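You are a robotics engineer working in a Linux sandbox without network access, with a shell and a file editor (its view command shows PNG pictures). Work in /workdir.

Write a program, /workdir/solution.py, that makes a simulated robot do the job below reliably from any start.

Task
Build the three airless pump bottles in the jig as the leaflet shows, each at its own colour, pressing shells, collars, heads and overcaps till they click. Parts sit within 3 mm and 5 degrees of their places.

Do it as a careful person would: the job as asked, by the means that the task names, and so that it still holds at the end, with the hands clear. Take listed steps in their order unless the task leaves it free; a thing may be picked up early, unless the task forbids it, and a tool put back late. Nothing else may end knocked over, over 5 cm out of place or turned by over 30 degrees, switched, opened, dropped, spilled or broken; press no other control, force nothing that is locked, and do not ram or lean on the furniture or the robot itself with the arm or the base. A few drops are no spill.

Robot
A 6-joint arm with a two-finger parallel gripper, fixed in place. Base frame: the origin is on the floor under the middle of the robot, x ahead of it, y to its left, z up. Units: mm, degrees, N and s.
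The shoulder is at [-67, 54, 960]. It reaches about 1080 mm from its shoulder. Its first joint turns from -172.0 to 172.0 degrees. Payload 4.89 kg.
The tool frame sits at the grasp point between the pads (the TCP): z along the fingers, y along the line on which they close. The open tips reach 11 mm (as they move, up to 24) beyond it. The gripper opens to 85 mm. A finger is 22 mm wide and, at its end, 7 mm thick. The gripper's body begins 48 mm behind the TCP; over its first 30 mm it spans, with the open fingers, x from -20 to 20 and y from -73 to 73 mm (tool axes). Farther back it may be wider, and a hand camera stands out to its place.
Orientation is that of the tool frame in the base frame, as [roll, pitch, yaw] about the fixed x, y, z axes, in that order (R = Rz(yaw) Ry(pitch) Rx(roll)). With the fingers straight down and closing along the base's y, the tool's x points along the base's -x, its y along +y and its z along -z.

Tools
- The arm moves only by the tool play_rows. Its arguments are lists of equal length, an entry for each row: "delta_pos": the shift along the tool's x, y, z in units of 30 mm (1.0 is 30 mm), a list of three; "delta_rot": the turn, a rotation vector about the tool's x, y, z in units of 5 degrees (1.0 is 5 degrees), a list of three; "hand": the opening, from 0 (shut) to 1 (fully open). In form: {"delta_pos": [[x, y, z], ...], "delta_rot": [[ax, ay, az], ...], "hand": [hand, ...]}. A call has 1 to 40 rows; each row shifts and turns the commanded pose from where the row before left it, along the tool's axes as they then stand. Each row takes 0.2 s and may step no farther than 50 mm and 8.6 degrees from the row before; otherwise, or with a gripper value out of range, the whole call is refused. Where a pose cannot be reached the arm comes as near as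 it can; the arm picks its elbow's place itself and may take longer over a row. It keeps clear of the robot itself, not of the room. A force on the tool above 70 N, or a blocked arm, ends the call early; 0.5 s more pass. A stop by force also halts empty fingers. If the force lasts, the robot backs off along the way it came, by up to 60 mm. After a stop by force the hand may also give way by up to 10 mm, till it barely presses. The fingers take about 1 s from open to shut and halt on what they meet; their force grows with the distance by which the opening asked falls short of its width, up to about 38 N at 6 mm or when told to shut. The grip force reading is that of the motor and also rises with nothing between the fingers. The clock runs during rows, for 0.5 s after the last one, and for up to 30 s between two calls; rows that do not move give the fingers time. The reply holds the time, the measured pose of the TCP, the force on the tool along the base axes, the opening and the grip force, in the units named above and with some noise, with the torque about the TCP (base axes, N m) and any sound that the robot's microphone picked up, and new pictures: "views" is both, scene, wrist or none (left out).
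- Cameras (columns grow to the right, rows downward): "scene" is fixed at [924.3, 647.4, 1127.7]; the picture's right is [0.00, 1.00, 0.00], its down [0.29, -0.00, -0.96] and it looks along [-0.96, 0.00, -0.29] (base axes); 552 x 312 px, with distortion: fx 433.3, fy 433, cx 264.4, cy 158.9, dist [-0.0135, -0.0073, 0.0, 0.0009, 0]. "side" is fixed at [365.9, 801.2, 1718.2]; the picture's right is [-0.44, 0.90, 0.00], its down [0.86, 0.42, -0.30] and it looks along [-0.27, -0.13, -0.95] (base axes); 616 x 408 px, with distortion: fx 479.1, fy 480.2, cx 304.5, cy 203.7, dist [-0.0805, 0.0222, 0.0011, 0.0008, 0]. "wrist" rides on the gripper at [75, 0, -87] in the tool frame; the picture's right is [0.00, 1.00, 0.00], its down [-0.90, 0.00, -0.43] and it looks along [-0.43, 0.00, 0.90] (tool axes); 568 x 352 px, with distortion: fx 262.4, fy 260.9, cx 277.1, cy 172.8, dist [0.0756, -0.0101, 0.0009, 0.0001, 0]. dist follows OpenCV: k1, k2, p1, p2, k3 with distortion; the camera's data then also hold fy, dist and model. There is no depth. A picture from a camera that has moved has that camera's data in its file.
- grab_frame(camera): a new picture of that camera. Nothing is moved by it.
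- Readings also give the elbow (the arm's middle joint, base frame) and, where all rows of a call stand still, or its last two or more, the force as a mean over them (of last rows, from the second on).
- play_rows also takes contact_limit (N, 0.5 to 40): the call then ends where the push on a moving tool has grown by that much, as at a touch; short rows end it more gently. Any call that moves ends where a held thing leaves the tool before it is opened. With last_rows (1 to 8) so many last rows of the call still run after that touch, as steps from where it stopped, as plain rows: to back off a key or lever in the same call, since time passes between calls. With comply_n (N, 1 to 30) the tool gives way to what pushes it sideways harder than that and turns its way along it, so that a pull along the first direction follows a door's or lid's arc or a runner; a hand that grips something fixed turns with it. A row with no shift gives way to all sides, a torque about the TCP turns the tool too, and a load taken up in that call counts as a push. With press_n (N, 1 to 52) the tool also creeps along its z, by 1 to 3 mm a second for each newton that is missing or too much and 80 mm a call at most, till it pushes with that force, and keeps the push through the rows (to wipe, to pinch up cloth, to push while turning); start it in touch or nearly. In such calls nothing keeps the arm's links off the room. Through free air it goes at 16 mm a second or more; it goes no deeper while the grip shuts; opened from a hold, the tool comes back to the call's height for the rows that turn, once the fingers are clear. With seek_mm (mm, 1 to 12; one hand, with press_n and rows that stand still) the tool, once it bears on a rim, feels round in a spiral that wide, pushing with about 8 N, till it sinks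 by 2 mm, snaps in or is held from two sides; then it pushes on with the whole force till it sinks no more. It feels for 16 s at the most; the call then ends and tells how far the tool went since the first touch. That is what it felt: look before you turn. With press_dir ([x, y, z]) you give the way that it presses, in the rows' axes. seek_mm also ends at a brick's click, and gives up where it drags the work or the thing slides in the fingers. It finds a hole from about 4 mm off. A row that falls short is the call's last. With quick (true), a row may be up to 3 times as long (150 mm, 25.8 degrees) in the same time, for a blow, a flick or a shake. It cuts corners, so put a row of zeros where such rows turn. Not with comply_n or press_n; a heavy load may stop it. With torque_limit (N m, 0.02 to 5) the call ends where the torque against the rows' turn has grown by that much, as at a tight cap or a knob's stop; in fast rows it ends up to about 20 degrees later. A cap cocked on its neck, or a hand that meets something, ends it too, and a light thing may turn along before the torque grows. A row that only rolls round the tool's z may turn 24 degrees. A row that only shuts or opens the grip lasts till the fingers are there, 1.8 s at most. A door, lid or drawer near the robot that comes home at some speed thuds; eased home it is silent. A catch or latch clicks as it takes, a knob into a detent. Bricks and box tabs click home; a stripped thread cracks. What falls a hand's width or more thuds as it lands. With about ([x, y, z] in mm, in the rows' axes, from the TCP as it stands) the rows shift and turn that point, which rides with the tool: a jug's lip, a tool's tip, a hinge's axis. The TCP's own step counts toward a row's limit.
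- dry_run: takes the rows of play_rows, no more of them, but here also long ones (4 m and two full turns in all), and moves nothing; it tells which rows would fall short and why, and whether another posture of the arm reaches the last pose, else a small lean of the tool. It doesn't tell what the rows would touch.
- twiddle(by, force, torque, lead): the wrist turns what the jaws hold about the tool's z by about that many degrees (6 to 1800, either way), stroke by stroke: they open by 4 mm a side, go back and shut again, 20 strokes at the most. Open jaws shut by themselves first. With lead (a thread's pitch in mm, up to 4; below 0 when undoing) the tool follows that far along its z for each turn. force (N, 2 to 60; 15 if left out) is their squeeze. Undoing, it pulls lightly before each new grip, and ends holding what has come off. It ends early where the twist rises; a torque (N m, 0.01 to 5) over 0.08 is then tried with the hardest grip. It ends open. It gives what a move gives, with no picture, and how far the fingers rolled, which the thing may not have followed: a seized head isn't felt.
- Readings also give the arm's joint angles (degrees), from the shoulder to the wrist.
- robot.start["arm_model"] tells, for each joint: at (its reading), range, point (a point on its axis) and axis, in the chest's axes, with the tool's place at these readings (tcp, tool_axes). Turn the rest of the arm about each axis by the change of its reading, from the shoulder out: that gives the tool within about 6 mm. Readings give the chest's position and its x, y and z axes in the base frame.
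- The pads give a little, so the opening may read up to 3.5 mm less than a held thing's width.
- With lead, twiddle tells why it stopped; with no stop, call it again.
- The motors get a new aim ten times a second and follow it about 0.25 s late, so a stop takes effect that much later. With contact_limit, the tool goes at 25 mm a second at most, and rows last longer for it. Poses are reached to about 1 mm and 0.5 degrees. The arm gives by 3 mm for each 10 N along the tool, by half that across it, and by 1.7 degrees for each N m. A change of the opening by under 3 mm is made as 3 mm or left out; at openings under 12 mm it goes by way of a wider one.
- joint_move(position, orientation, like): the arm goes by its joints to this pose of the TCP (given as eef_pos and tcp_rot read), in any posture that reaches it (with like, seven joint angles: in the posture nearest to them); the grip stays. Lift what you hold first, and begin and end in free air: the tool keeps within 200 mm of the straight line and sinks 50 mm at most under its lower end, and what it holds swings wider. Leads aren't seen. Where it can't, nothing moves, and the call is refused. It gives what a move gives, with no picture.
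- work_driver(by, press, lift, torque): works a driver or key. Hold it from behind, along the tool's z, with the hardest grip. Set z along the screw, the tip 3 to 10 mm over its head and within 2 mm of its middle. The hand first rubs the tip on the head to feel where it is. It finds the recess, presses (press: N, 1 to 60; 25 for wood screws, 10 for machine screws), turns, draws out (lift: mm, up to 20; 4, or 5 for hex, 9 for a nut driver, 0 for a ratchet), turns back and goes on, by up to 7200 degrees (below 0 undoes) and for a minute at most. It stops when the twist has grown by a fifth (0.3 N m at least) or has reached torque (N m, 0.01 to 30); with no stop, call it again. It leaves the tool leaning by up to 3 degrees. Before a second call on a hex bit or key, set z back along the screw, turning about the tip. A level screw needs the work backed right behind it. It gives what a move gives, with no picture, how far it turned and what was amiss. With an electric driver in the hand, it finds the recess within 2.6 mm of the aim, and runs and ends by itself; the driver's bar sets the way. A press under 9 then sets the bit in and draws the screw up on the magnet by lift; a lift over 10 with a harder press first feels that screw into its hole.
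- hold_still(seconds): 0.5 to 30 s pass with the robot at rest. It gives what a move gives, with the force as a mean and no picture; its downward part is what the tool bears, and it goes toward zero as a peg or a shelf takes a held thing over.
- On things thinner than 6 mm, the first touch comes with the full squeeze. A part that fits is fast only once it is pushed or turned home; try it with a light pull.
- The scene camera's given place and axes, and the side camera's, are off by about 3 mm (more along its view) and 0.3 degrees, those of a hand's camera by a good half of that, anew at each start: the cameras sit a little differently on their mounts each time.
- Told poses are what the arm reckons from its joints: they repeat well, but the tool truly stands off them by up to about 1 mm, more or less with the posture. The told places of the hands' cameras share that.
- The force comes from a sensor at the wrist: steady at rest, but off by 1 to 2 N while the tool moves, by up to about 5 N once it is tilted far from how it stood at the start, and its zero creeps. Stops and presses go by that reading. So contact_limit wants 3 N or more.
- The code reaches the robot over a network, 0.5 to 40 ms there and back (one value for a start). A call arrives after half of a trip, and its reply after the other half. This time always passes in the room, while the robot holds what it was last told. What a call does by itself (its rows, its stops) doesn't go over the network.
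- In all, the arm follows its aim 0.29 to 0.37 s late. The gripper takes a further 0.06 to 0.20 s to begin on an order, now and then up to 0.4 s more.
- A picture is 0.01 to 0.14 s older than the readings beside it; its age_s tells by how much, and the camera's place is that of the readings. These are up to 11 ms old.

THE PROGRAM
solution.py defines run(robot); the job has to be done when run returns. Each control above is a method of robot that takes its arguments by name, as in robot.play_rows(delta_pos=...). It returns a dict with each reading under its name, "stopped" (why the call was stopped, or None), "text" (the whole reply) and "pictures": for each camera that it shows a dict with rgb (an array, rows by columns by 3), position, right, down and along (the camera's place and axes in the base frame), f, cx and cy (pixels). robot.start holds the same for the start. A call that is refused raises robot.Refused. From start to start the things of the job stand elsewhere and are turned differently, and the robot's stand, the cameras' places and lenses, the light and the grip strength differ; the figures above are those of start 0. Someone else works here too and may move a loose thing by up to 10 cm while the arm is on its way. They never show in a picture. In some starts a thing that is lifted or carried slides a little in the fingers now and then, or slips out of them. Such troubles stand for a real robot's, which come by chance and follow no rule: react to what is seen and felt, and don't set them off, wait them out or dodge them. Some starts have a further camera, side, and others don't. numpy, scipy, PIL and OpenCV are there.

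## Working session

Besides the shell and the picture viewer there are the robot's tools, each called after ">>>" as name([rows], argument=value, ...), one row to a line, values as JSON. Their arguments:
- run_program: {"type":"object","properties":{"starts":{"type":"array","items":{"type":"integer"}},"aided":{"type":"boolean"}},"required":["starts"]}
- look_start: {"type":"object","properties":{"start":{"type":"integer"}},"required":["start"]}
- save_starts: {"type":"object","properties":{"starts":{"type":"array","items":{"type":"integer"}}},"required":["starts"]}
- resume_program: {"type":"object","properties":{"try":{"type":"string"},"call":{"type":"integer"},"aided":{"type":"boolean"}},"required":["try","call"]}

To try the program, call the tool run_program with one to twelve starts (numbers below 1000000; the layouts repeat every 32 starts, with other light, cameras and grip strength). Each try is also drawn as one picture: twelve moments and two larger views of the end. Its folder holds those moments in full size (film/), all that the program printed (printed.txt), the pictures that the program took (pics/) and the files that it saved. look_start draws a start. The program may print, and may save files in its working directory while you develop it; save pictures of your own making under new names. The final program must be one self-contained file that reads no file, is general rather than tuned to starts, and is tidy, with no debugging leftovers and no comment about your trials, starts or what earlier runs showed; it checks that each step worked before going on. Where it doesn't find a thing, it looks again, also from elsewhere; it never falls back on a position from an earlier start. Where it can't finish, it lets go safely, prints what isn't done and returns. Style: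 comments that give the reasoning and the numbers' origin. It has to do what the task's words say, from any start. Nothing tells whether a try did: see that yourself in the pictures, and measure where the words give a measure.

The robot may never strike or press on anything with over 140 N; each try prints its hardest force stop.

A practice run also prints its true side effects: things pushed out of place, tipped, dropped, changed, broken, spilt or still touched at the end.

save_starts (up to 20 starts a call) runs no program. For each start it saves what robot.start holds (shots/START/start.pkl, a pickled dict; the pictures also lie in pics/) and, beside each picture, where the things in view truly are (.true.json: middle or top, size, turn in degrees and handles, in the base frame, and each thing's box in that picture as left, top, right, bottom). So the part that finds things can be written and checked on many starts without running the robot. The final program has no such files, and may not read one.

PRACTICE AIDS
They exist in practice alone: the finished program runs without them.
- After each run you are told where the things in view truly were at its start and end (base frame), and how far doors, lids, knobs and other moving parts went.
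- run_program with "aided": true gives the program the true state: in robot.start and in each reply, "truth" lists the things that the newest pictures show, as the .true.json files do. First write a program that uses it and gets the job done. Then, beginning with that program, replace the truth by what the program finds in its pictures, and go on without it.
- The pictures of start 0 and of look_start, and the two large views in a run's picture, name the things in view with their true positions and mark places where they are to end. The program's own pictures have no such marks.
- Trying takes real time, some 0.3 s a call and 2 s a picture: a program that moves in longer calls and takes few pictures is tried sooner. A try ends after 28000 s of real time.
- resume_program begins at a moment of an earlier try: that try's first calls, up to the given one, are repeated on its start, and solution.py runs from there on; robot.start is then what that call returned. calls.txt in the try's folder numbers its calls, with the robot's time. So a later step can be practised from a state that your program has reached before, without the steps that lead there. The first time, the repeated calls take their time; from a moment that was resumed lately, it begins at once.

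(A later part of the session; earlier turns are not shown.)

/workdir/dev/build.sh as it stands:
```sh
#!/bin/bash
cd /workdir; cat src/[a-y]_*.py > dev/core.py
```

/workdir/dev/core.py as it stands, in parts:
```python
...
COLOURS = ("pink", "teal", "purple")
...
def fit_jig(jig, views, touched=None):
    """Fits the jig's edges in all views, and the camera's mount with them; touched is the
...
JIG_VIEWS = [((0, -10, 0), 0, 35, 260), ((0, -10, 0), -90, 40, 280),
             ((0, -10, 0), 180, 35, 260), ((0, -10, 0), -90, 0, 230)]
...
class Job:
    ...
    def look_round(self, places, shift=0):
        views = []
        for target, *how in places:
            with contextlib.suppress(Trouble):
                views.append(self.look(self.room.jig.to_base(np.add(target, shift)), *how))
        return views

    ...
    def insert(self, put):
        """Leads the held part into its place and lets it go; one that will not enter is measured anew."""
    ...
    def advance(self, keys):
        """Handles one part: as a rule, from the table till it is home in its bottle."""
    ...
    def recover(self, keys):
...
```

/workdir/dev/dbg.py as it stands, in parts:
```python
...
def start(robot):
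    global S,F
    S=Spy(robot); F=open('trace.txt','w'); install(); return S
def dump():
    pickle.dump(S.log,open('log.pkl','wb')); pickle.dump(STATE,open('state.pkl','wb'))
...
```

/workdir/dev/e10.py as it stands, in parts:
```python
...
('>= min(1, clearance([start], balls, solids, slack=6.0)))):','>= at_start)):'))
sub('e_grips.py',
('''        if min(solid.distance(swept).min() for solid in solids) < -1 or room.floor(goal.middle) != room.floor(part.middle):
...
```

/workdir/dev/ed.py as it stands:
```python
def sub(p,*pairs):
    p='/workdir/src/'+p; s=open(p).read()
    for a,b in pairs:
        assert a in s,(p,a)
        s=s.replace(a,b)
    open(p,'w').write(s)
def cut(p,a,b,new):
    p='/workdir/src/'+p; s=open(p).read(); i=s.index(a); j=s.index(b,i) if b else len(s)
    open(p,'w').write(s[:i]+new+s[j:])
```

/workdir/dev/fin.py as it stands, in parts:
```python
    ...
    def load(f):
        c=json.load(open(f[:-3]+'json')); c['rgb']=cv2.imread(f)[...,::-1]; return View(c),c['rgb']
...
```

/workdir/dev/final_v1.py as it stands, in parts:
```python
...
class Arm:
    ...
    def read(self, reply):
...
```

```bash
cd /workdir; cat > solution.py <<'E'
import sys; sys.path.insert(0,'/workdir/dev')
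import pickle, dbg, traceback
from core import *
def run(robot):
    s=dbg.start(robot); s.n=350
    try:
        job=Job(s); job.room=room=pickle.load(open('/workdir/dev/far.pkl','rb'))
        job.done={c:2 for c in COLOURS}; room.handled={('refill','teal')}
        views=job.look_round(JIG_VIEWS)
        jig,job.mount,sh=fit_jig(room.jig,views,768.); room.jig=jig; print(jig.origin,job.mount,sh)
        job.unsure=True
        import core; core.STEPS
        keys=[('refill','teal')]
        for _ in range(6):
            try:
                if job.unsure: job.recover(keys)
                job.advance(keys)
            except Trouble: job.unsure=True
            if job.done['teal']==3: break
        print(job.done)
    except Exception: print(traceback.format_exc()[-1500:])
    finally: dbg.dump()
E
```

```text
(no output)
```

>>> resume_program(try="022_start2022", call=350, aided=true)

```text
start 2022: the program ran to its end; ended at 832 s after 128 calls; force stops 0; side effects: none; picture: runs/023_start2022/film.png
truly, at the start (base frame, mm): pink bottle foot middle [516.0, 615.0, 759.0], turned 1.0 degrees; short refill middle [676.0, 769.0, 776.0], turned -150.0 degrees; teal bottle foot middle [576.0, 539.0, 759.0], turned 133.0 degrees; medium refill middle [727.0, 706.0, 782.0], turned 26.0 degrees; purple bottle foot middle [378.0, 491.0, 759.0], turned 133.0 degrees; long refill middle [194.0, 606.0, 792.0], turned -162.0 degrees; pink outer shell middle [237.0, 695.0, 766.0], turned 4.0 degrees; pink pump collar middle [669.0, 518.0, 767.0], turned 0.0 degrees; pink pump head middle [611.0, 612.0, 756.0], turned 178.0 degrees; pink overcap middle [365.0, 594.0, 763.0], turned 0.0 degrees; teal outer shell middle [390.0, 673.0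, 766.0], turned -164.0 degrees; teal pump collar middle [421.0, 597.0, 767.0], turned 112.0 degrees; teal pump head middle [512.0, 569.0, 756.0], turned -105.0 degrees; teal overcap middle [755.0, 591.0, 763.0], turned -83.0 degrees; purple outer shell middle [322.0, 754.0, 766.0], turned -31.0 degrees; purple pump collar middle [697.0, 595.0, 767.0], turned 104.0 degrees
truly, at the end (base frame, mm): pink bottle foot middle [476.0, 702.0, 771.0], turned 96.0 degrees; short refill middle [455.0, 522.0, 776.0], turned 165.0 degrees; teal bottle foot middle [556.0, 702.0, 771.0], turned 177.0 degrees; medium refill middle [556.0, 703.0, 816.0], turned 106.0 degrees; purple bottle foot middle [635.0, 702.0, 771.0], turned -167.0 degrees; long refill middle [194.0, 606.0, 792.0], turned -162.0 degrees; pink outer shell middle [476.0, 702.0, 802.0], turned 2.0 degrees; pink pump collar middle [669.0, 518.0, 767.0], turned 0.0 degrees; pink pump head middle [611.0, 612.0, 756.0], turned 178.0 degrees; pink overcap middle [365.0, 594.0, 763.0], turned 0.0 degrees; teal outer shell middle [556.0, 702.0, 808.0], turned -70.0 degrees; teal pump collar middle [421.0, 597.0, 767.0], turned 112.0 degrees; teal pump head middle [512.0, 569.0, 756.0], turned -105.0 degrees; teal overcap middle [755.0, 591.0, 763.0], turned -83.0 degrees; purple outer shell middle [635.0, 702.0, 818.0], turned -84.0 degrees; purple pump collar middle [697.0, 595.0, 767.0], turned 104.0 degrees
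[554.9 701.2 767.9] [-0.6  1.7  1.7  0.  -0.1 -0.1] 0.927437701284683
{'pink': 2, 'teal': 3, 'purple': 2}
```

```bash
cd /workdir; cat runs/023_start2022/trace.txt | cut -c1-220; cat src/[a-z]_*.py > solution.py; python3 dev/lint.py; diff dev/final_v1.py solution.py; python3 -c "import ast;ast.parse(open('solution.py').read())"
```

```text
 377  665.1 survey 18 [('teal refill', 0.62)]
 377  665.1 == advance refill ['teal']
 379  679.5   confirm teal refill m 0.66 moved [-0.1 -0.   0.3] tilt 90 stray 0 err [-1.2  0.  -0.3] dtilt -0.1 
 379  679.5   grip lean -90 cost 3.4/1.9 open 33 [ 8.   0.  22.4]
 381  685.4   confirm teal refill m 0.69 moved [-0.  -0.  -0.2] tilt 90 stray 0 err [-1.2  0.  -0.5] dtilt 0.0 
 388  693.8   gripped w 25.9 F [1.2 1.9 0.2]
 392  706.0   held shift [-0.3 -0.4 -0.5] turn 0.4 m 0.69 err [-0.4 -0.5  1.1] dtilt -0.0
 402  716.0     push 17.7:-1 13.4:-1 9.3:-1 9.2:7 [-2.2 -2. ]
 425  756.6 survey 18 [('teal refill', 0.71)]
 425  756.6 == advance refill ['teal']
 427  769.9   confirm teal refill m 0.79 moved [ 0.4 -0.2  0.4] tilt 90 stray 0 err [-0.8 -1.2 -0.3] dtilt 0.1 
 427  769.9   grip lean 65 cost 0.7/2.8 open 43 [-39.    0.   39.1]
 429  777.3   confirm teal refill m 0.78 moved [0.1 0.1 0.2] tilt 90 stray 0 err [-0.8 -1.1 -0.1] dtilt -0.1 
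 436  785.9   gripped w 25.9 F [1.1 1.3 0.1]
 439  793.4   held shift [-0.1  0.9 -0.1] turn 0.3 m 0.78 err [-0.9 -0.6  0.9] dtilt 0.3
 439  793.4   bottle shift [ 0.5 -2.3 -0.2] off pocket [ 0.3 -0.1  0. ] m 0.63
 454  806.8     push 31.1:0 28.2:2 27.4:10 24.7:11 22.6:13 21.1:16 18.3:16 14.5:16 10.2:17 4.5:16 0.3:17 -1.7:17 [0.1 0.1]
 459  812.8   confirm teal refill m 0.56 moved [-0.5 -0.2 -0. ] tilt 0 stray 0 err [-1.3 -0.4  0.5] dtilt 0.4 
 459  812.8   press teal refill
 476  829.7     push 34.2:0 30.2:1 30.0:7 29.8:12 29.8:16 28.6:17 25.1:16 21.0:17 16.6:16 11.7:16 7.1:17 3.9:20 3.8:25 [-0.7 -1.9]
unused globals ['run']
undefined top self
unused def run
unused local hides {'eye'}
attrs never read set()
triple blanks 0 1967
1200a1201
> LEANS = [0] + [way * lean for lean in (8, 15, 25, 35, 45, 55, 65, 75, 90, 105, 120, 135) for way in (1, -1)]
1206,1208c1207,1209
< def holds(part, aims_nozzle):
<     """The ways to hold a part by its barrel.  The tool leans from the part's axis, so one that
<     lies can be stood up; a point of the axis lies a few mm behind the fingertips."""
---
> def holds(part, aims_nozzle, leans=LEANS, depths=(8, 3), step=15):
>     """The ways to hold a part by its barrel, step degrees apart round it.  The tool leans from the part's
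>     axis, so one that lies can be stood up; a point of the axis lies that deep behind the fingertips."""
1211,1213c1212,1213
<     sides = grid([0, 180], np.arange(-36, 37, 12)).sum(1)
<     azimuths = sides[:, None] if aims_nozzle else [sides if part.nozzle is not None else np.arange(0, 360, 15)]
<     leans = [0] + [way * lean for lean in (8, 15, 25, 35, 45, 55, 65, 75, 90, 105, 120, 135) for way in (1, -1)]
---
>     sides = grid([0, 180], np.arange(-36, 37, 0.8 * step)).sum(1)
>     azimuths = sides[:, None] if aims_nozzle else [sides if part.nozzle is not None else np.arange(0, 360, step)]
1215c1215
<     for lean, station, depth in itertools.product(leans, stations, (8, 3)):
---
>     for lean, station, depth in itertools.product(leans, stations, depths):
1318c1318
<     the robot, from where a leaning hand can take it.  A collar rolls from its side onto its stem,
---
>     the robot, from where a leaning hand can take it.  A collar may roll from its side onto its stem,
1381a1382,1395
> def plan_fetching(room, part, near):
>     """The last resort for a part that lies far out or hemmed in: the clearest of three times finer
>     holds, by the very fingertips and with only 3 mm to spare on either side, takes it to a free spot."""
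>     solids, opening = room.solids([part.key]), 2 * (part.shape.radius + 3)
>     grips = [(grip_clearance(pick.pose, part, opening, solids), hold, pick)
>              for hold in holds(part, False, leans=range(-135, 136, 5), depths=(3, 1.5), step=5)
>              for pick in stances(hold, part, near)]
>     grips = [(hold.cost + 0.1 * pick.cost - spare, hold, pick) for spare, hold, pick in grips if spare >= 1]
>     if not grips:
>         return None
>     _, hold, pick = min(grips, key=lambda grip: grip[0])
>     return Move(hold.part, pick._replace(opening=opening), plan_putting_down(room, hold.part, pick.pose, near))
> 
> 
1851a1866,1868
>         for part in wanted:
>             if plan_fetching(room, part, near):
>                 return part, plan_fetching
```

View /workdir/runs/023_start2022/film.png

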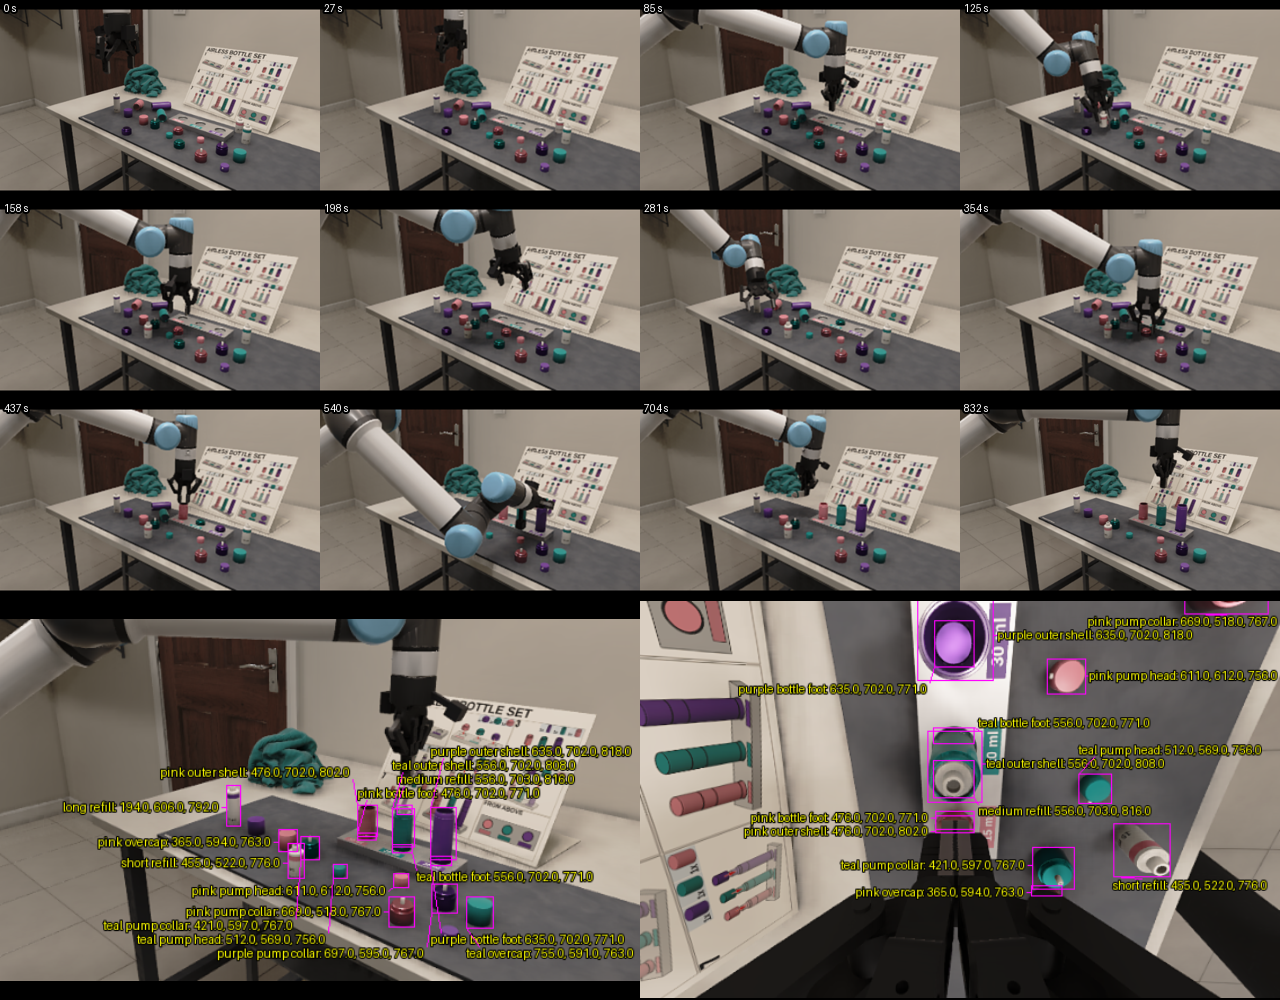

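```bash
cd /workdir; python3 - <<'E'
import sys; sys.path.insert(0,'dev')
from ed import sub
sub('e_grips.py',('''hemmed in: the clearest of three times finer
    holds, by the very fingertips and with only 3 mm to spare on either side, takes it to a free spot."""''',
'''hemmed in.  Holds are tried 5 degrees apart, by the
    very fingertips and with only 3 mm to spare on either side; the clearest takes it to a free spot."""'''))
E
bash dev/build.sh; cat src/[a-z]_*.py > solution.py; cp solution.py dev/final_v2.py; python3 -c "
import solution; print(solution.run)"; awk 'length>122' solution.py | wc -l; grep -n "open(\|pickle\|sys\.\|/workdir" solution.py; rm -rf __pycache__; python3 -c "print([s%32 for s in (20002,20037,20071,20106,20141,20174,20209,20244,20278,20312,20347,20382)])"
```

```text
<function run at 0x7f17b5c027a0>
0
[2, 5, 7, 10, 13, 14, 17, 20, 22, 24, 27, 30]
```

>>> run_program(starts=[20002,20037,20071,20106,20141,20174,20209,20244,20278,20312,20347,20382], aided=false)

```text
start 20002: the program ran to its end; ended at 1173 s after 884 calls; force stops 0; side effects: none; picture: runs/024_start20002/film.png
truly, at the start (base frame, mm): pink bottle foot middle [108.0, 599.0, 759.0], turned -65.0 degrees; short refill middle [114.0, 879.0, 776.0], turned 142.0 degrees; teal bottle foot middle [168.0, 687.0, 759.0], turned -58.0 degrees; medium refill middle [172.0, 865.0, 782.0], turned -86.0 degrees; purple bottle foot middle [121.0, 479.0, 757.0], turned 16.0 degrees; long refill middle [-8.0, 462.0, 792.0], turned -150.0 degrees; pink outer shell middle [-128.0, 556.0, 766.0], turned 154.0 degrees; pink pump collar middle [257.0, 682.0, 767.0], turned 179.0 degrees; pink pump head middle [120.0, 724.0, 756.0], turned 112.0 degrees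; pink overcap middle [4.0, 559.0, 763.0], turned 177.0 degrees; teal outer shell middle [-74.0, 590.0, 780.0], turned 45.0 degrees; teal pump collar middle [33.0, 621.0, 767.0], turned 160.0 degrees; teal pump head middle [125.0, 655.0, 756.0], turned -157.0 degrees; teal overcap middle [268.0, 808.0, 763.0], turned 26.0 degrees; purple outer shell middle [-147.0, 621.0, 766.0], turned -37.0 degrees; purple pump collar middle [194.0, 752.0, 767.0], turned 45.0 degrees
truly, at the end (base frame, mm): pink bottle foot middle [-19.0, 692.0, 771.0], turned -67.0 degrees; short refill middle [-19.0, 693.0, 810.0], turned 125.0 degrees; teal bottle foot middle [38.0, 748.0, 771.0], turned -87.0 degrees; medium refill middle [38.0, 749.0, 816.0], turned -103.0 degrees; purple bottle foot middle [95.0, 805.0, 771.0], turned 58.0 degrees; long refill middle [95.0, 805.0, 826.0], turned -105.0 degrees; pink outer shell middle [-19.0, 692.0, 802.0], turned -52.0 degrees; pink pump collar middle [-19.0, 692.0, 839.0], turned 177.0 degrees; pink pump head middle [-19.0, 692.0, 860.0], turned 46.0 degrees; pink overcap middle [-19.0, 692.0, 858.0], turned 162.0 degrees; teal outer shell middle [38.0, 748.0, 808.0], turned -16.0 degrees; teal pump collar middle [38.0, 748.0, 851.0], turned 143.0 degrees; teal pump head middle [38.0, 748.0, 872.0], turned 46.0 degrees; teal overcap middle [38.0, 748.0, 870.0], turned 27.0 degrees; purple outer shell middle [95.0, 805.0, 818.0], turned -36.0 degrees; purple pump collar middle [95.0, 805.0, 871.0], turned 45.0 degrees
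All three bottles are built.

start 20037: the program ran to its end; ended at 1242 s after 920 calls; force stops 0; side effects: none; picture: runs/024_start20037/film.png
truly, at the start (base frame, mm): pink bottle foot middle [637.0, -166.0, 759.0], turned -135.0 degrees; short refill middle [777.0, -378.0, 776.0], turned -107.0 degrees; teal bottle foot middle [578.0, -206.0, 759.0], turned 122.0 degrees; medium refill middle [706.0, -478.0, 782.0], turned -127.0 degrees; purple bottle foot middle [848.0, 37.0, 759.0], turned 12.0 degrees; long refill middle [991.0, -150.0, 792.0], turned 176.0 degrees; pink outer shell middle [869.0, -92.0, 766.0], turned 70.0 degrees; pink pump collar middle [530.0, -274.0, 767.0], turned -135.0 degrees; pink pump head middle [637.0, -274.0, 756.0], turned -135.0 degrees; pink overcap middle [779.0, -107.0, 763.0], turned -85.0 degrees; teal outer shell middle [856.0, -210.0, 766.0], turned -29.0 degrees; teal pump collar middle [745.0, -166.0, 767.0], turned -135.0 degrees; teal pump head middle [656.0, -232.0, 756.0], turned 111.0 degrees; teal overcap middle [541.0, -375.0, 763.0], turned -55.0 degrees; purple outer shell middle [924.0, -237.0, 766.0], turned -141.0 degrees; purple pump collar middle [587.0, -315.0, 767.0], turned -16.0 degrees
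truly, at the end (base frame, mm): pink bottle foot middle [798.0, -267.0, 771.0], turned -163.0 degrees; short refill middle [798.0, -267.0, 810.0], turned -90.0 degrees; teal bottle foot middle [741.0, -324.0, 771.0], turned 98.0 degrees; medium refill middle [742.0, -324.0, 816.0], turned -122.0 degrees; purple bottle foot middle [684.0, -380.0, 771.0], turned -48.0 degrees; long refill middle [685.0, -381.0, 826.0], turned 86.0 degrees; pink outer shell middle [798.0, -267.0, 802.0], turned -96.0 degrees; pink pump collar middle [798.0, -267.0, 839.0], turned -163.0 degrees; pink pump head middle [798.0, -267.0, 860.0], turned -135.0 degrees; pink overcap middle [798.0, -267.0, 858.0], turned -101.0 degrees; teal outer shell middle [741.0, -324.0, 808.0], turned -152.0 degrees; teal pump collar middle [741.0, -324.0, 851.0], turned -145.0 degrees; teal pump head middle [741.0, -324.0, 872.0], turned -134.0 degrees; teal overcap middle [741.0, -324.0, 870.0], turned -70.0 degrees; purple outer shell middle [684.0, -380.0, 818.0], turned -135.0 degrees; purple pump collar middle [684.0, -380.0, 871.0], turned -31.0 degrees
All three bottles are built.

start 20071: the program ran to its end; ended at 1110 s after 834 calls; force stops 0; side effects: none; picture: runs/024_start20071/film.png
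truly, at the start (base frame, mm): pink bottle foot middle [125.0, 575.0, 759.0], turned -171.0 degrees; short refill middle [20.0, 843.0, 776.0], turned -126.0 degrees; teal bottle foot middle [-25.0, 793.0, 759.0], turned -170.0 degrees; medium refill middle [131.0, 879.0, 782.0], turned -145.0 degrees; purple bottle foot middle [57.0, 430.0, 759.0], turned -84.0 degrees; long refill middle [-121.0, 411.0, 792.0], turned 45.0 degrees; pink outer shell middle [-167.0, 508.0, 766.0], turned -69.0 degrees; pink pump collar middle [251.0, 671.0, 767.0], turned -145.0 degrees; pink pump head middle [141.0, 698.0, 756.0], turned 45.0 degrees; pink overcap middle [-18.0, 484.0, 763.0], turned 128.0 degrees; teal outer shell middle [-48.0, 593.0, 766.0], turned 178.0 degrees; teal pump collar middle [50.0, 545.0, 767.0], turned -172.0 degrees; teal pump head middle [87.0, 644.0, 756.0], turned 45.0 degrees; teal overcap middle [248.0, 805.0, 763.0], turned 45.0 degrees; purple outer shell middle [-150.0, 595.0, 766.0], turned -155.0 degrees; purple pump collar middle [194.0, 752.0, 767.0], turned 45.0 degrees
truly, at the end (base frame, mm): pink bottle foot middle [-19.0, 692.0, 771.0], turned -170.0 degrees; short refill middle [-19.0, 693.0, 810.0], turned -141.0 degrees; teal bottle foot middle [38.0, 748.0, 771.0], turned -154.0 degrees; medium refill middle [38.0, 749.0, 816.0], turned -161.0 degrees; purple bottle foot middle [94.0, 805.0, 771.0], turned -32.0 degrees; long refill middle [94.0, 806.0, 826.0], turned 94.0 degrees; pink outer shell middle [-19.0, 692.0, 802.0], turned -44.0 degrees; pink pump collar middle [-19.0, 692.0, 839.0], turned -146.0 degrees; pink pump head middle [-19.0, 692.0, 860.0], turned 45.0 degrees; pink overcap middle [-19.0, 692.0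, 858.0], turned 98.0 degrees; teal outer shell middle [38.0, 748.0, 808.0], turned -165.0 degrees; teal pump collar middle [38.0, 748.0, 851.0], turned -128.0 degrees; teal pump head middle [38.0, 748.0, 872.0], turned 45.0 degrees; teal overcap middle [38.0, 748.0, 870.0], turned 45.0 degrees; purple outer shell middle [94.0, 805.0, 818.0], turned -43.0 degrees; purple pump collar middle [94.0, 805.0, 871.0], turned 46.0 degrees
All three bottles are built.

start 20106: the program ran to its end; ended at 1141 s after 873 calls; force stops 0; side effects: none; picture: runs/024_start20106/film.png
truly, at the start (base frame, mm): pink bottle foot middle [226.0, 663.0, 759.0], turned -74.0 degrees; short refill middle [256.0, 952.0, 776.0], turned -167.0 degrees; teal bottle foot middle [320.0, 844.0, 759.0], turned -120.0 degrees; medium refill middle [193.0, 945.0, 782.0], turned -130.0 degrees; purple bottle foot middle [176.0, 579.0, 759.0], turned 0.0 degrees; long refill middle [-168.0, 646.0, 792.0], turned 176.0 degrees; pink outer shell middle [-95.0, 604.0, 766.0], turned -110.0 degrees; pink pump collar middle [349.0, 774.0, 767.0], turned 37.0 degrees; pink pump head middle [200.0, 730.0, 756.0], turned 149.0 degrees; pink overcap middle [72.0, 561.0, 763.0], turned -94.0 degrees; teal outer shell middle [-4.0, 661.0, 780.0], turned 45.0 degrees; teal pump collar middle [73.0, 651.0, 767.0], turned 3.0 degrees; teal pump head middle [158.0, 715.0, 756.0], turned 45.0 degrees; teal overcap middle [278.0, 890.0, 763.0], turned 162.0 degrees; purple outer shell middle [-57.0, 715.0, 790.0], turned 45.0 degrees; purple pump collar middle [265.0, 822.0, 767.0], turned 45.0 degrees
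truly, at the end (base frame, mm): pink bottle foot middle [52.0, 763.0, 771.0], turned -79.0 degrees; short refill middle [52.0, 763.0, 810.0], turned -110.0 degrees; teal bottle foot middle [109.0, 819.0, 771.0], turned -131.0 degrees; medium refill middle [108.0, 819.0, 816.0], turned -55.0 degrees; purple bottle foot middle [165.0, 875.0, 771.0], turned 45.0 degrees; long refill middle [165.0, 875.0, 826.0], turned 146.0 degrees; pink outer shell middle [52.0, 763.0, 802.0], turned -18.0 degrees; pink pump collar middle [52.0, 763.0, 839.0], turned 49.0 degrees; pink pump head middle [52.0, 763.0, 860.0], turned 46.0 degrees; pink overcap middle [52.0, 763.0, 858.0], turned -49.0 degrees; teal outer shell middle [109.0, 819.0, 808.0], turned 15.0 degrees; teal pump collar middle [109.0, 819.0, 851.0], turned -26.0 degrees; teal pump head middle [109.0, 819.0, 872.0], turned 44.0 degrees; teal overcap middle [109.0, 819.0, 870.0], turned -154.0 degrees; purple outer shell middle [165.0, 875.0, 818.0], turned -14.0 degrees; purple pump collar middle [165.0, 875.0, 871.0], turned 30.0 degrees
All three bottles are built.

start 20141: the program ran to its end; ended at 1182 s after 888 calls; force stops 0; side effects: none; picture: runs/024_start20141/film.png
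truly, at the start (base frame, mm): pink bottle foot middle [567.0, 318.0, 759.0], turned 0.0 degrees; short refill middle [639.0, 366.0, 776.0], turned -20.0 degrees; teal bottle foot middle [650.0, 296.0, 759.0], turned 91.0 degrees; medium refill middle [779.0, 530.0, 782.0], turned 21.0 degrees; purple bottle foot middle [274.0, 320.0, 759.0], turned 29.0 degrees; long refill middle [311.0, 525.0, 792.0], turned 27.0 degrees; pink outer shell middle [339.0, 470.0, 774.0], turned 0.0 degrees; pink pump collar middle [719.0, 318.0, 767.0], turned 0.0 degrees; pink pump head middle [626.0, 415.0, 756.0], turned 125.0 degrees; pink overcap middle [389.0, 377.0, 763.0], turned 132.0 degrees; teal outer shell middle [436.0, 474.0, 766.0], turned 117.0 degrees; teal pump collar middle [463.0, 384.0, 767.0], turned 116.0 degrees; teal pump head middle [552.0, 392.0, 756.0], turned 100.0 degrees; teal overcap middle [818.0, 416.0, 763.0], turned -21.0 degrees; purple outer shell middle [398.0, 566.0, 766.0], turned -135.0 degrees; purple pump collar middle [719.0, 394.0, 767.0], turned 0.0 degrees
truly, at the end (base frame, mm): pink bottle foot middle [526.0, 502.0, 771.0], turned -3.0 degrees; short refill middle [526.0, 502.0, 810.0], turned -67.0 degrees; teal bottle foot middle [605.0, 503.0, 771.0], turned 89.0 degrees; medium refill middle [605.0, 503.0, 816.0], turned 66.0 degrees; purple bottle foot middle [686.0, 502.0, 771.0], turned -43.0 degrees; long refill middle [686.0, 502.0, 826.0], turned -78.0 degrees; pink outer shell middle [526.0, 502.0, 802.0], turned -32.0 degrees; pink pump collar middle [526.0, 502.0, 839.0], turned -2.0 degrees; pink pump head middle [526.0, 502.0, 860.0], turned 0.0 degrees; pink overcap middle [526.0, 502.0, 858.0], turned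 103.0 degrees; teal outer shell middle [605.0, 503.0, 808.0], turned -71.0 degrees; teal pump collar middle [605.0, 503.0, 851.0], turned 86.0 degrees; teal pump head middle [605.0, 503.0, 872.0], turned 1.0 degrees; teal overcap middle [605.0, 503.0, 870.0], turned -6.0 degrees; purple outer shell middle [686.0, 502.0, 818.0], turned -65.0 degrees; purple pump collar middle [686.0, 502.0, 871.0], turned 0.0 degrees
All three bottles are built.

start 20174: the program ran to its end; ended at 1242 s after 932 calls; force stops 0; side effects: none; picture: runs/024_start20174/film.png
truly, at the start (base frame, mm): pink bottle foot middle [662.0, 616.0, 759.0], turned -95.0 degrees; short refill middle [588.0, 716.0, 776.0], turned 66.0 degrees; teal bottle foot middle [530.0, 447.0, 759.0], turned 124.0 degrees; medium refill middle [462.0, 722.0, 782.0], turned 21.0 degrees; purple bottle foot middle [338.0, 452.0, 759.0], turned 142.0 degrees; long refill middle [176.0, 669.0, 792.0], turned -53.0 degrees; pink outer shell middle [152.0, 594.0, 766.0], turned -160.0 degrees; pink pump collar middle [602.0, 450.0, 767.0], turned 165.0 degrees; pink pump head middle [523.0, 571.0, 756.0], turned -15.0 degrees; pink overcap middle [295.0, 541.0, 763.0], turned -14.0 degrees; teal outer shell middle [283.0, 604.0, 766.0], turned 27.0 degrees; teal pump collar middle [369.0, 564.0, 767.0], turned 83.0 degrees; teal pump head middle [476.0, 569.0, 756.0], turned -80.0 degrees; teal overcap middle [717.0, 540.0, 763.0], turned 3.0 degrees; purple outer shell middle [315.0, 696.0, 790.0], turned 0.0 degrees; purple pump collar middle [577.0, 513.0, 767.0], turned -137.0 degrees
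truly, at the end (base frame, mm): pink bottle foot middle [426.0, 653.0, 771.0], turned -140.0 degrees; short refill middle [426.0, 653.0, 810.0], turned 21.0 degrees; teal bottle foot middle [505.0, 653.0, 771.0], turned 111.0 degrees; medium refill middle [506.0, 654.0, 816.0], turned 24.0 degrees; purple bottle foot middle [585.0, 653.0, 771.0], turned 80.0 degrees; long refill middle [586.0, 654.0, 826.0], turned 170.0 degrees; pink outer shell middle [426.0, 653.0, 802.0], turned -63.0 degrees; pink pump collar middle [426.0, 653.0, 839.0], turned 179.0 degrees; pink pump head middle [426.0, 653.0, 860.0], turned -1.0 degrees; pink overcap middle [426.0, 653.0, 858.0], turned -44.0 degrees; teal outer shell middle [505.0, 653.0, 808.0], turned 174.0 degrees; teal pump collar middle [505.0, 653.0, 851.0], turned 56.0 degrees; teal pump head middle [505.0, 653.0, 872.0], turned 0.0 degrees; teal overcap middle [505.0, 653.0, 870.0], turned 3.0 degrees; purple outer shell middle [585.0, 653.0, 818.0], turned -32.0 degrees; purple pump collar middle [585.0, 653.0, 871.0], turned -154.0 degrees
All three bottles are built.

start 20209: the program ran to its end; ended at 1701 s after 1122 calls; force stops 0; side effects: none; picture: runs/024_start20209/film.png
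truly, at the start (base frame, mm): pink bottle foot middle [465.0, 695.0, 759.0], turned -62.0 degrees; short refill middle [430.0, 598.0, 776.0], turned -160.0 degrees; teal bottle foot middle [232.0, 600.0, 759.0], turned -157.0 degrees; medium refill middle [267.0, 695.0, 782.0], turned 144.0 degrees; purple bottle foot middle [79.0, 672.0, 759.0], turned -91.0 degrees; long refill middle [131.0, 969.0, 792.0], turned -176.0 degrees; pink outer shell middle [82.0, 891.0, 766.0], turned 161.0 degrees; pink pump collar middle [274.0, 530.0, 767.0], turned -45.0 degrees; pink pump head middle [274.0, 637.0, 756.0], turned -45.0 degrees; pink overcap middle [99.0, 812.0, 763.0], turned 114.0 degrees; teal outer shell middle [166.0, 852.0, 780.0], turned -45.0 degrees; teal pump collar middle [156.0, 770.0, 767.0], turned -146.0 degrees; teal pump head middle [183.0, 667.0, 756.0], turned -114.0 degrees; teal overcap middle [381.0, 530.0, 763.0], turned -45.0 degrees; purple outer shell middle [206.0, 907.0, 766.0], turned -27.0 degrees; purple pump collar middle [327.0, 583.0, 767.0], turned -45.0 degrees
truly, at the end (base frame, mm): pink bottle foot middle [267.0, 798.0, 771.0], turned -60.0 degrees; short refill middle [268.0, 798.0, 810.0], turned -130.0 degrees; teal bottle foot middle [324.0, 741.0, 771.0], turned -139.0 degrees; medium refill middle [324.0, 741.0, 816.0], turned 133.0 degrees; purple bottle foot middle [380.0, 685.0, 771.0], turned -124.0 degrees; long refill middle [380.0, 685.0, 826.0], turned 122.0 degrees; pink outer shell middle [267.0, 798.0, 802.0], turned -16.0 degrees; pink pump collar middle [267.0, 798.0, 839.0], turned -75.0 degrees; pink pump head middle [267.0, 798.0, 860.0], turned -44.0 degrees; pink overcap middle [267.0,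 798.0, 858.0], turned 100.0 degrees; teal outer shell middle [324.0, 741.0, 808.0], turned -57.0 degrees; teal pump collar middle [324.0, 741.0, 851.0], turned 171.0 degrees; teal pump head middle [324.0, 741.0, 872.0], turned -45.0 degrees; teal overcap middle [324.0, 741.0, 870.0], turned -49.0 degrees; purple outer shell middle [380.0, 685.0, 818.0], turned 171.0 degrees; purple pump collar middle [380.0, 685.0, 871.0], turned -149.0 degrees
All three bottles are built.

start 20244: the program ran to its end; ended at 1101 s after 810 calls; force stops 0; side effects: none; picture: runs/024_start20244/film.png
truly, at the start (base frame, mm): pink bottle foot middle [247.0, 697.0, 759.0], turned 45.0 degrees; short refill middle [232.0, 978.0, 776.0], turned 135.0 degrees; teal bottle foot middle [300.0, 750.0, 759.0], turned 45.0 degrees; medium refill middle [88.0, 916.0, 782.0], turned 77.0 degrees; purple bottle foot middle [335.0, 706.0, 759.0], turned -134.0 degrees; long refill middle [-27.0, 602.0, 792.0], turned 133.0 degrees; pink outer shell middle [-106.0, 627.0, 766.0], turned -111.0 degrees; pink pump collar middle [352.0, 816.0, 767.0], turned 34.0 degrees; pink pump head middle [247.0, 804.0, 756.0], turned 45.0 degrees; pink overcap middle [109.0, 621.0, 763.0], turned 174.0 degrees; teal outer shell middle [32.0, 697.0, 780.0], turned 45.0 degrees; teal pump collar middle [125.0, 705.0, 767.0], turned -160.0 degrees; teal pump head middle [175.0, 776.0, 756.0], turned 37.0 degrees; teal overcap middle [317.0, 949.0, 763.0], turned -132.0 degrees; purple outer shell middle [-31.0, 768.0, 766.0], turned -140.0 degrees; purple pump collar middle [289.0, 856.0, 767.0], turned 99.0 degrees
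truly, at the end (base frame, mm): pink bottle foot middle [87.0, 798.0, 771.0], turned 45.0 degrees; short refill middle [87.0, 798.0, 810.0], turned 165.0 degrees; teal bottle foot middle [144.0, 854.0, 771.0], turned 44.0 degrees; medium refill middle [143.0, 855.0, 816.0], turned 107.0 degrees; purple bottle foot middle [200.0, 911.0, 771.0], turned -166.0 degrees; long refill middle [201.0, 911.0, 826.0], turned 72.0 degrees; pink outer shell middle [87.0, 798.0, 802.0], turned -2.0 degrees; pink pump collar middle [87.0, 798.0, 839.0], turned 33.0 degrees; pink pump head middle [87.0, 798.0, 860.0], turned 45.0 degrees; pink overcap middle [87.0, 798.0, 858.0], turned 143.0 degrees; teal outer shell middle [144.0, 854.0, 808.0], turned -15.0 degrees; teal pump collar middle [144.0, 854.0, 851.0], turned 139.0 degrees; teal pump head middle [144.0, 854.0, 872.0], turned 45.0 degrees; teal overcap middle [144.0, 854.0, 870.0], turned -87.0 degrees; purple outer shell middle [200.0, 911.0, 818.0], turned -151.0 degrees; purple pump collar middle [200.0, 911.0, 871.0], turned 84.0 degrees
All three bottles are built.

start 20278: the program ran to its end; ended at 1133 s after 874 calls; force stops 0; side effects: none; picture: runs/024_start20278/film.png
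truly, at the start (base frame, mm): pink bottle foot middle [141.0, 590.0, 759.0], turned 45.0 degrees; short refill middle [189.0, 832.0, 776.0], turned -83.0 degrees; teal bottle foot middle [194.0, 644.0, 759.0], turned 45.0 degrees; medium refill middle [-15.0, 784.0, 782.0], turned 153.0 degrees; purple bottle foot middle [242.0, 612.0, 759.0], turned 140.0 degrees; long refill middle [-219.0, 601.0, 792.0], turned 156.0 degrees; pink outer shell middle [-210.0, 501.0, 766.0], turned 6.0 degrees; pink pump collar middle [276.0, 706.0, 767.0], turned 158.0 degrees; pink pump head middle [141.0, 698.0, 756.0], turned 45.0 degrees; pink overcap middle [-40.0, 493.0, 763.0], turned -84.0 degrees; teal outer shell middle [-82.0, 603.0, 766.0], turned 101.0 degrees; teal pump collar middle [39.0, 539.0, 767.0], turned 12.0 degrees; teal pump head middle [87.0, 644.0, 756.0], turned 45.0 degrees; teal overcap middle [237.0, 787.0, 763.0], turned -118.0 degrees; purple outer shell middle [-128.0, 644.0, 790.0], turned 45.0 degrees; purple pump collar middle [202.0, 727.0, 767.0], turned 144.0 degrees
truly, at the end (base frame, mm): pink bottle foot middle [-19.0, 692.0, 771.0], turned 45.0 degrees; short refill middle [-19.0, 692.0, 810.0], turned -39.0 degrees; teal bottle foot middle [37.0, 748.0, 771.0], turned 45.0 degrees; medium refill middle [37.0, 749.0, 816.0], turned 152.0 degrees; purple bottle foot middle [94.0, 805.0, 771.0], turned -173.0 degrees; long refill middle [94.0, 806.0, 826.0], turned 95.0 degrees; pink outer shell middle [-19.0, 692.0, 802.0], turned 49.0 degrees; pink pump collar middle [-19.0, 692.0, 839.0], turned 157.0 degrees; pink pump head middle [-19.0, 692.0, 860.0], turned 44.0 degrees; pink overcap middle [-19.0, 692.0, 858.0], turned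 -99.0 degrees; teal outer shell middle [37.0, 748.0, 808.0], turned -10.0 degrees; teal pump collar middle [37.0, 748.0, 851.0], turned 56.0 degrees; teal pump head middle [37.0, 748.0, 872.0], turned 45.0 degrees; teal overcap middle [37.0, 748.0, 870.0], turned -104.0 degrees; purple outer shell middle [94.0, 805.0, 818.0], turned -1.0 degrees; purple pump collar middle [94.0, 805.0, 871.0], turned 143.0 degrees
All three bottles are built.

start 20312: the program ran to its end; ended at 1058 s after 833 calls; force stops 0; side effects: none; picture: runs/024_start20312/film.png
truly, at the start (base frame, mm): pink bottle foot middle [297.0, 755.0, 759.0], turned 25.0 degrees; short refill middle [214.0, 933.0, 776.0], turned 129.0 degrees; teal bottle foot middle [207.0, 677.0, 759.0], turned -125.0 degrees; medium refill middle [80.0, 903.0, 782.0], turned 0.0 degrees; purple bottle foot middle [46.0, 441.0, 759.0], turned -149.0 degrees; long refill middle [-115.0, 467.0, 792.0], turned 28.0 degrees; pink outer shell middle [-155.0, 573.0, 766.0], turned 75.0 degrees; pink pump collar middle [262.0, 706.0, 767.0], turned 60.0 degrees; pink pump head middle [176.0, 733.0, 756.0], turned 45.0 degrees; pink overcap middle [35.0, 525.0, 763.0], turned 162.0 degrees; teal outer shell middle [-65.0, 640.0, 766.0], turned 139.0 degrees; teal pump collar middle [68.0, 626.0, 767.0], turned 45.0 degrees; teal pump head middle [136.0, 714.0, 756.0], turned 35.0 degrees; teal overcap middle [300.0, 855.0, 763.0], turned -49.0 degrees; purple outer shell middle [-141.0, 647.0, 766.0], turned 157.0 degrees; purple pump collar middle [213.0, 792.0, 767.0], turned -157.0 degrees
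truly, at the end (base frame, mm): pink bottle foot middle [16.0, 727.0, 771.0], turned 85.0 degrees; short refill middle [16.0, 728.0, 810.0], turned -157.0 degrees; teal bottle foot middle [73.0, 784.0, 771.0], turned -142.0 degrees; medium refill middle [73.0, 784.0, 816.0], turned 75.0 degrees; purple bottle foot middle [129.0, 840.0, 771.0], turned -101.0 degrees; long refill middle [129.0, 841.0, 826.0], turned 74.0 degrees; pink outer shell middle [16.0, 727.0, 802.0], turned -30.0 degrees; pink pump collar middle [16.0, 727.0, 839.0], turned 74.0 degrees; pink pump head middle [16.0, 727.0, 860.0], turned 45.0 degrees; pink overcap middle [16.0, 727.0, 858.0], turned -153.0 degrees; teal outer shell middle [73.0, 784.0, 808.0], turned -26.0 degrees; teal pump collar middle [73.0, 784.0, 851.0], turned 15.0 degrees; teal pump head middle [73.0, 784.0, 872.0], turned 44.0 degrees; teal overcap middle [73.0, 784.0, 870.0], turned -64.0 degrees; purple outer shell middle [129.0, 840.0, 818.0], turned -158.0 degrees; purple pump collar middle [129.0, 840.0, 871.0], turned -156.0 degrees
All three bottles are built.

start 20347: the program ran to its end; ended at 1117 s after 891 calls; force stops 0; side effects: none; picture: runs/024_start20347/film.png
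truly, at the start (base frame, mm): pink bottle foot middle [141.0, 661.0, 759.0], turned 45.0 degrees; short refill middle [190.0, 887.0, 776.0], turned 132.0 degrees; teal bottle foot middle [187.0, 729.0, 759.0], turned 10.0 degrees; medium refill middle [-5.0, 859.0, 782.0], turned -116.0 degrees; purple bottle foot middle [208.0, 638.0, 757.0], turned 93.0 degrees; long refill middle [-254.0, 716.0, 784.0], turned -90.0 degrees; pink outer shell middle [-140.0, 616.0, 766.0], turned -76.0 degrees; pink pump collar middle [268.0, 757.0, 767.0], turned -124.0 degrees; pink pump head middle [141.0, 769.0, 756.0], turned 45.0 degrees; pink overcap middle [7.0, 595.0, 763.0], turned -174.0 degrees; teal outer shell middle [-108.0, 664.0, 766.0], turned 44.0 degrees; teal pump collar middle [33.0, 661.0, 767.0], turned 45.0 degrees; teal pump head middle [83.0, 732.0, 756.0], turned -156.0 degrees; teal overcap middle [280.0, 873.0, 763.0], turned 161.0 degrees; purple outer shell middle [-128.0, 715.0, 790.0], turned 45.0 degrees; purple pump collar middle [155.0, 822.0, 767.0], turned -27.0 degrees
truly, at the end (base frame, mm): pink bottle foot middle [-19.0, 762.0, 771.0], turned 45.0 degrees; short refill middle [-19.0, 763.0, 810.0], turned 176.0 degrees; teal bottle foot middle [37.0, 819.0, 771.0], turned 11.0 degrees; medium refill middle [37.0, 820.0, 816.0], turned -116.0 degrees; purple bottle foot middle [94.0, 876.0, 771.0], turned 142.0 degrees; long refill middle [94.0, 877.0, 826.0], turned -131.0 degrees; pink outer shell middle [-19.0, 762.0, 802.0], turned -134.0 degrees; pink pump collar middle [-19.0, 762.0, 839.0], turned -123.0 degrees; pink pump head middle [-19.0, 762.0, 860.0], turned 45.0 degrees; pink overcap middle [-19.0, 762.0, 858.0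], turned 141.0 degrees; teal outer shell middle [37.0, 819.0, 808.0], turned -9.0 degrees; teal pump collar middle [37.0, 819.0, 851.0], turned 15.0 degrees; teal pump head middle [37.0, 819.0, 872.0], turned 46.0 degrees; teal overcap middle [37.0, 819.0, 870.0], turned -169.0 degrees; purple outer shell middle [94.0, 876.0, 818.0], turned 19.0 degrees; purple pump collar middle [94.0, 876.0, 871.0], turned -24.0 degrees
All three bottles are built.

start 20382: the program ran to its end; ended at 1130 s after 840 calls; force stops 0; side effects: none; picture: runs/024_start20382/film.png
truly, at the start (base frame, mm): pink bottle foot middle [176.0, 626.0, 759.0], turned 45.0 degrees; short refill middle [230.0, 895.0, 776.0], turned 45.0 degrees; teal bottle foot middle [247.0, 672.0, 759.0], turned 24.0 degrees; medium refill middle [187.0, 957.0, 782.0], turned -97.0 degrees; purple bottle foot middle [229.0, 611.0, 759.0], turned 135.0 degrees; long refill middle [-80.0, 477.0, 792.0], turned -143.0 degrees; pink outer shell middle [-133.0, 527.0, 766.0], turned -149.0 degrees; pink pump collar middle [303.0, 726.0, 767.0], turned 65.0 degrees; pink pump head middle [177.0, 746.0, 756.0], turned -143.0 degrees; pink overcap middle [13.0, 530.0, 763.0], turned 125.0 degrees; teal outer shell middle [-85.0, 611.0, 766.0], turned 144.0 degrees; teal pump collar middle [97.0, 598.0, 767.0], turned -38.0 degrees; teal pump head middle [85.0, 678.0, 756.0], turned 44.0 degrees; teal overcap middle [322.0, 844.0, 763.0], turned 57.0 degrees; purple outer shell middle [-93.0, 680.0, 790.0], turned 45.0 degrees; purple pump collar middle [204.0, 791.0, 767.0], turned -16.0 degrees
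truly, at the end (base frame, mm): pink bottle foot middle [16.0, 727.0, 771.0], turned 45.0 degrees; short refill middle [17.0, 727.0, 810.0], turned 90.0 degrees; teal bottle foot middle [73.0, 784.0, 771.0], turned 23.0 degrees; medium refill middle [73.0, 784.0, 816.0], turned -22.0 degrees; purple bottle foot middle [130.0, 840.0, 771.0], turned 179.0 degrees; long refill middle [130.0, 841.0, 826.0], turned -173.0 degrees; pink outer shell middle [16.0, 727.0, 802.0], turned -46.0 degrees; pink pump collar middle [16.0, 727.0, 839.0], turned 66.0 degrees; pink pump head middle [16.0, 727.0, 860.0], turned 46.0 degrees; pink overcap middle [16.0, 727.0, 858.0], turned 95.0 degrees; teal outer shell middle [73.0, 784.0, 808.0], turned -41.0 degrees; teal pump collar middle [73.0, 784.0, 851.0], turned -67.0 degrees; teal pump head middle [73.0, 784.0, 872.0], turned 45.0 degrees; teal overcap middle [73.0, 784.0, 870.0], turned 57.0 degrees; purple outer shell middle [130.0, 840.0, 818.0], turned 0.0 degrees; purple pump collar middle [130.0, 840.0, 871.0], turned -1.0 degrees
All three bottles are built.
```

```bash
cd /workdir/dev; cat fin.py; cat pics.py; python3 fin.py "[('024_start20002',(-19,692),(95,805)),('024_start20037',(798,-267),(684,-380)),('024_start20071',(-19,692),(94,805)),('024_start20106',(52,763),(165,875)),('024_start20141',(526,502),(686,502)),('024_start20174',(426,653),(585,653)),('024_start20209',(267,798),(380,685)),('024_start20244',(87,798),(200,911)),('024_start20278',(-19,692),(94,805)),('024_start20312',(16,727),(129,840)),('024_start20347',(-19,762),(94,876)),('024_start20382',(16,727),(130,840))]"; cd ..; for d in runs/024_*; do echo $d pics $(ls $d/pics/*wrist*.png | wc -l); done; cmp solution.py runs/024_start20382/solution.py &&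 echo tested-file-is-final
```

```text
"""last wrist picture and last look at the purple nozzle, with the expected places drawn from the jig's true pockets"""
import sys,glob,json,cv2,numpy as np
sys.path.insert(0,'/workdir/dev')
from core import *
# run, pink pocket xy, purple pocket xy (true foot positions at the end)
runs=eval(sys.argv[1]); tiles=[]
for d,a,b in runs:
    fs=sorted(glob.glob('/workdir/runs/%s/pics/*_wrist.png'%d),key=lambda f:int(f.split('/')[-1][:-10]))
    yaw=round(azimuth_of(np.subtract(b,a))/45)*45
    def load(f):
        c=json.load(open(f[:-3]+'json')); c['rgb']=cv2.imread(f)[...,::-1]; return View(c),c['rgb']
    v,rgb=load(fs[-1]); base=np.array([*b,760.])
    w=fit_edges(Part('built overcap','purple',base,UP),[v],[],np.eye(3)*2,np.eye(3)*.3)
    cap=Part('overcap','purple',w.at(114),UP); cap2=fit_edges(cap,[v],[],np.diag([.3,.3,2]),np.eye(3)*.1)
    c=v.project(np.array([*np.mean([a,b],0),830.])); 
    t1=cv2.warpAffine(rgb[...,::-1].copy(),np.array([[1.1,0,130-1.1*c[0]],[0,1.1,75-1.1*c[1]]]),(260,150))
    top=base+140*UP; t2=np.zeros((150,130,3),np.uint8); off=None
    for f in fs[::-1]:
        j=json.load(open(f[:-3]+'json')); p=np.array(j['position'])
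        if min(abs(np.linalg.norm(p-top)-160),abs(np.linalg.norm(p-top)-220))<4 and 6.8<angle(j['along'],top-p)<9.2 and abs(wrap(azimuth_of(p-top)-yaw+90))<50:
            v,rgb=load(f); h=fit_edges(Part('built head','purple',base,UP),[v],[],np.eye(3)*2,np.eye(3)*.3)
            head=Part('head','purple',h.at(124),h.axis); n=find_nozzle(head,v,[],50)
            if n is None or fit_edges(head,[v],[],np.eye(3)*.01,np.eye(3)*.01,(1.5,)).match<.4: continue
            off=wrap(azimuth_of(n)-yaw+90); c=v.project(head.middle)
            t2=cv2.warpAffine(rgb[...,::-1].copy(),np.array([[2.,0,65-2*c[0]],[0,2.,75-2*c[1]]]),(130,150)); break
    t=np.hstack([t1,t2]); t=(255*(t/255.)**.75).astype(np.uint8); cv2.putText(t,d[9:],(3,13),0,.45,(0,255,255),1); tiles.append(t)
    print(d,'bottle match %.2f'%w.match,'overcap off seat %.1f'%(cap2.base[2]-cap.base[2]),'nozzle off',None if off is None else round(float(off),1))
tiles+=[tiles[0]*0]*(-len(tiles)%3)
cv2.imwrite('/workdir/v/a.png',np.vstack([np.hstack(tiles[k:k+3]) for k in range(0,len(tiles),3)]))
import sys,glob,json,cv2,numpy as np
d='/workdir/runs/'+sys.argv[1]; a,b=int(sys.argv[2]),int(sys.argv[3])
fs=sorted(glob.glob(d+'/pics/*_wrist.png'),key=lambda f:int(f.split('/')[-1][:-10]))
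sel=[f for f in fs if a<=int(f.split('/')[-1][:-10])<=b]
print([int(f.split('/')[-1][:-10]) for f in sel])
if len(sys.argv)>4:
    ims=[]
    for f in sel[:int(sys.argv[4])]:
        im=cv2.resize(cv2.imread(f),(400,248)); cv2.putText(im,f.split('/')[-1][:-10],(4,16),0,.55,(0,255,255),2); ims.append(im)
    ims+=[ims[0]*0]*(-len(ims)%4)
    cv2.imwrite('/workdir/v/a.png',np.vstack([np.hstack(ims[k:k+4]) for k in range(0,len(ims),4)]))
024_start20002 bottle match 0.58 overcap off seat -0.1 nozzle off 0.2
024_start20037 bottle match 0.66 overcap off seat -0.1 nozzle off 0.1
024_start20071 bottle match 0.68 overcap off seat -0.2 nozzle off -1.0
024_start20106 bottle match 0.56 overcap off seat -0.4 nozzle off 0.8
024_start20141 bottle match 0.75 overcap off seat -0.1 nozzle off 1.2
024_start20174 bottle match 0.73 overcap off seat 0.2 nozzle off -0.2
024_start20209 bottle match 0.75 overcap off seat -0.1 nozzle off -0.0
024_start20244 bottle match 0.70 overcap off seat 0.1 nozzle off 0.0
024_start20278 bottle match 0.70 overcap off seat -0.2 nozzle off 0.1
024_start20312 bottle match 0.70 overcap off seat -0.0 nozzle off 0.8
024_start20347 bottle match 0.68 overcap off seat -0.2 nozzle off 0.1
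024_start20382 bottle match 0.63 overcap off seat 0.2 nozzle off -0.8
runs/024_start20002 pics 107
runs/024_start20037 pics 110
runs/024_start20071 pics 94
runs/024_start20106 pics 105
runs/024_start20141 pics 115
runs/024_start20174 pics 120
runs/024_start20209 pics 178
runs/024_start20244 pics 91
runs/024_start20278 pics 104
runs/024_start20312 pics 91
runs/024_start20347 pics 107
runs/024_start20382 pics 102
tested-file-is-final
```

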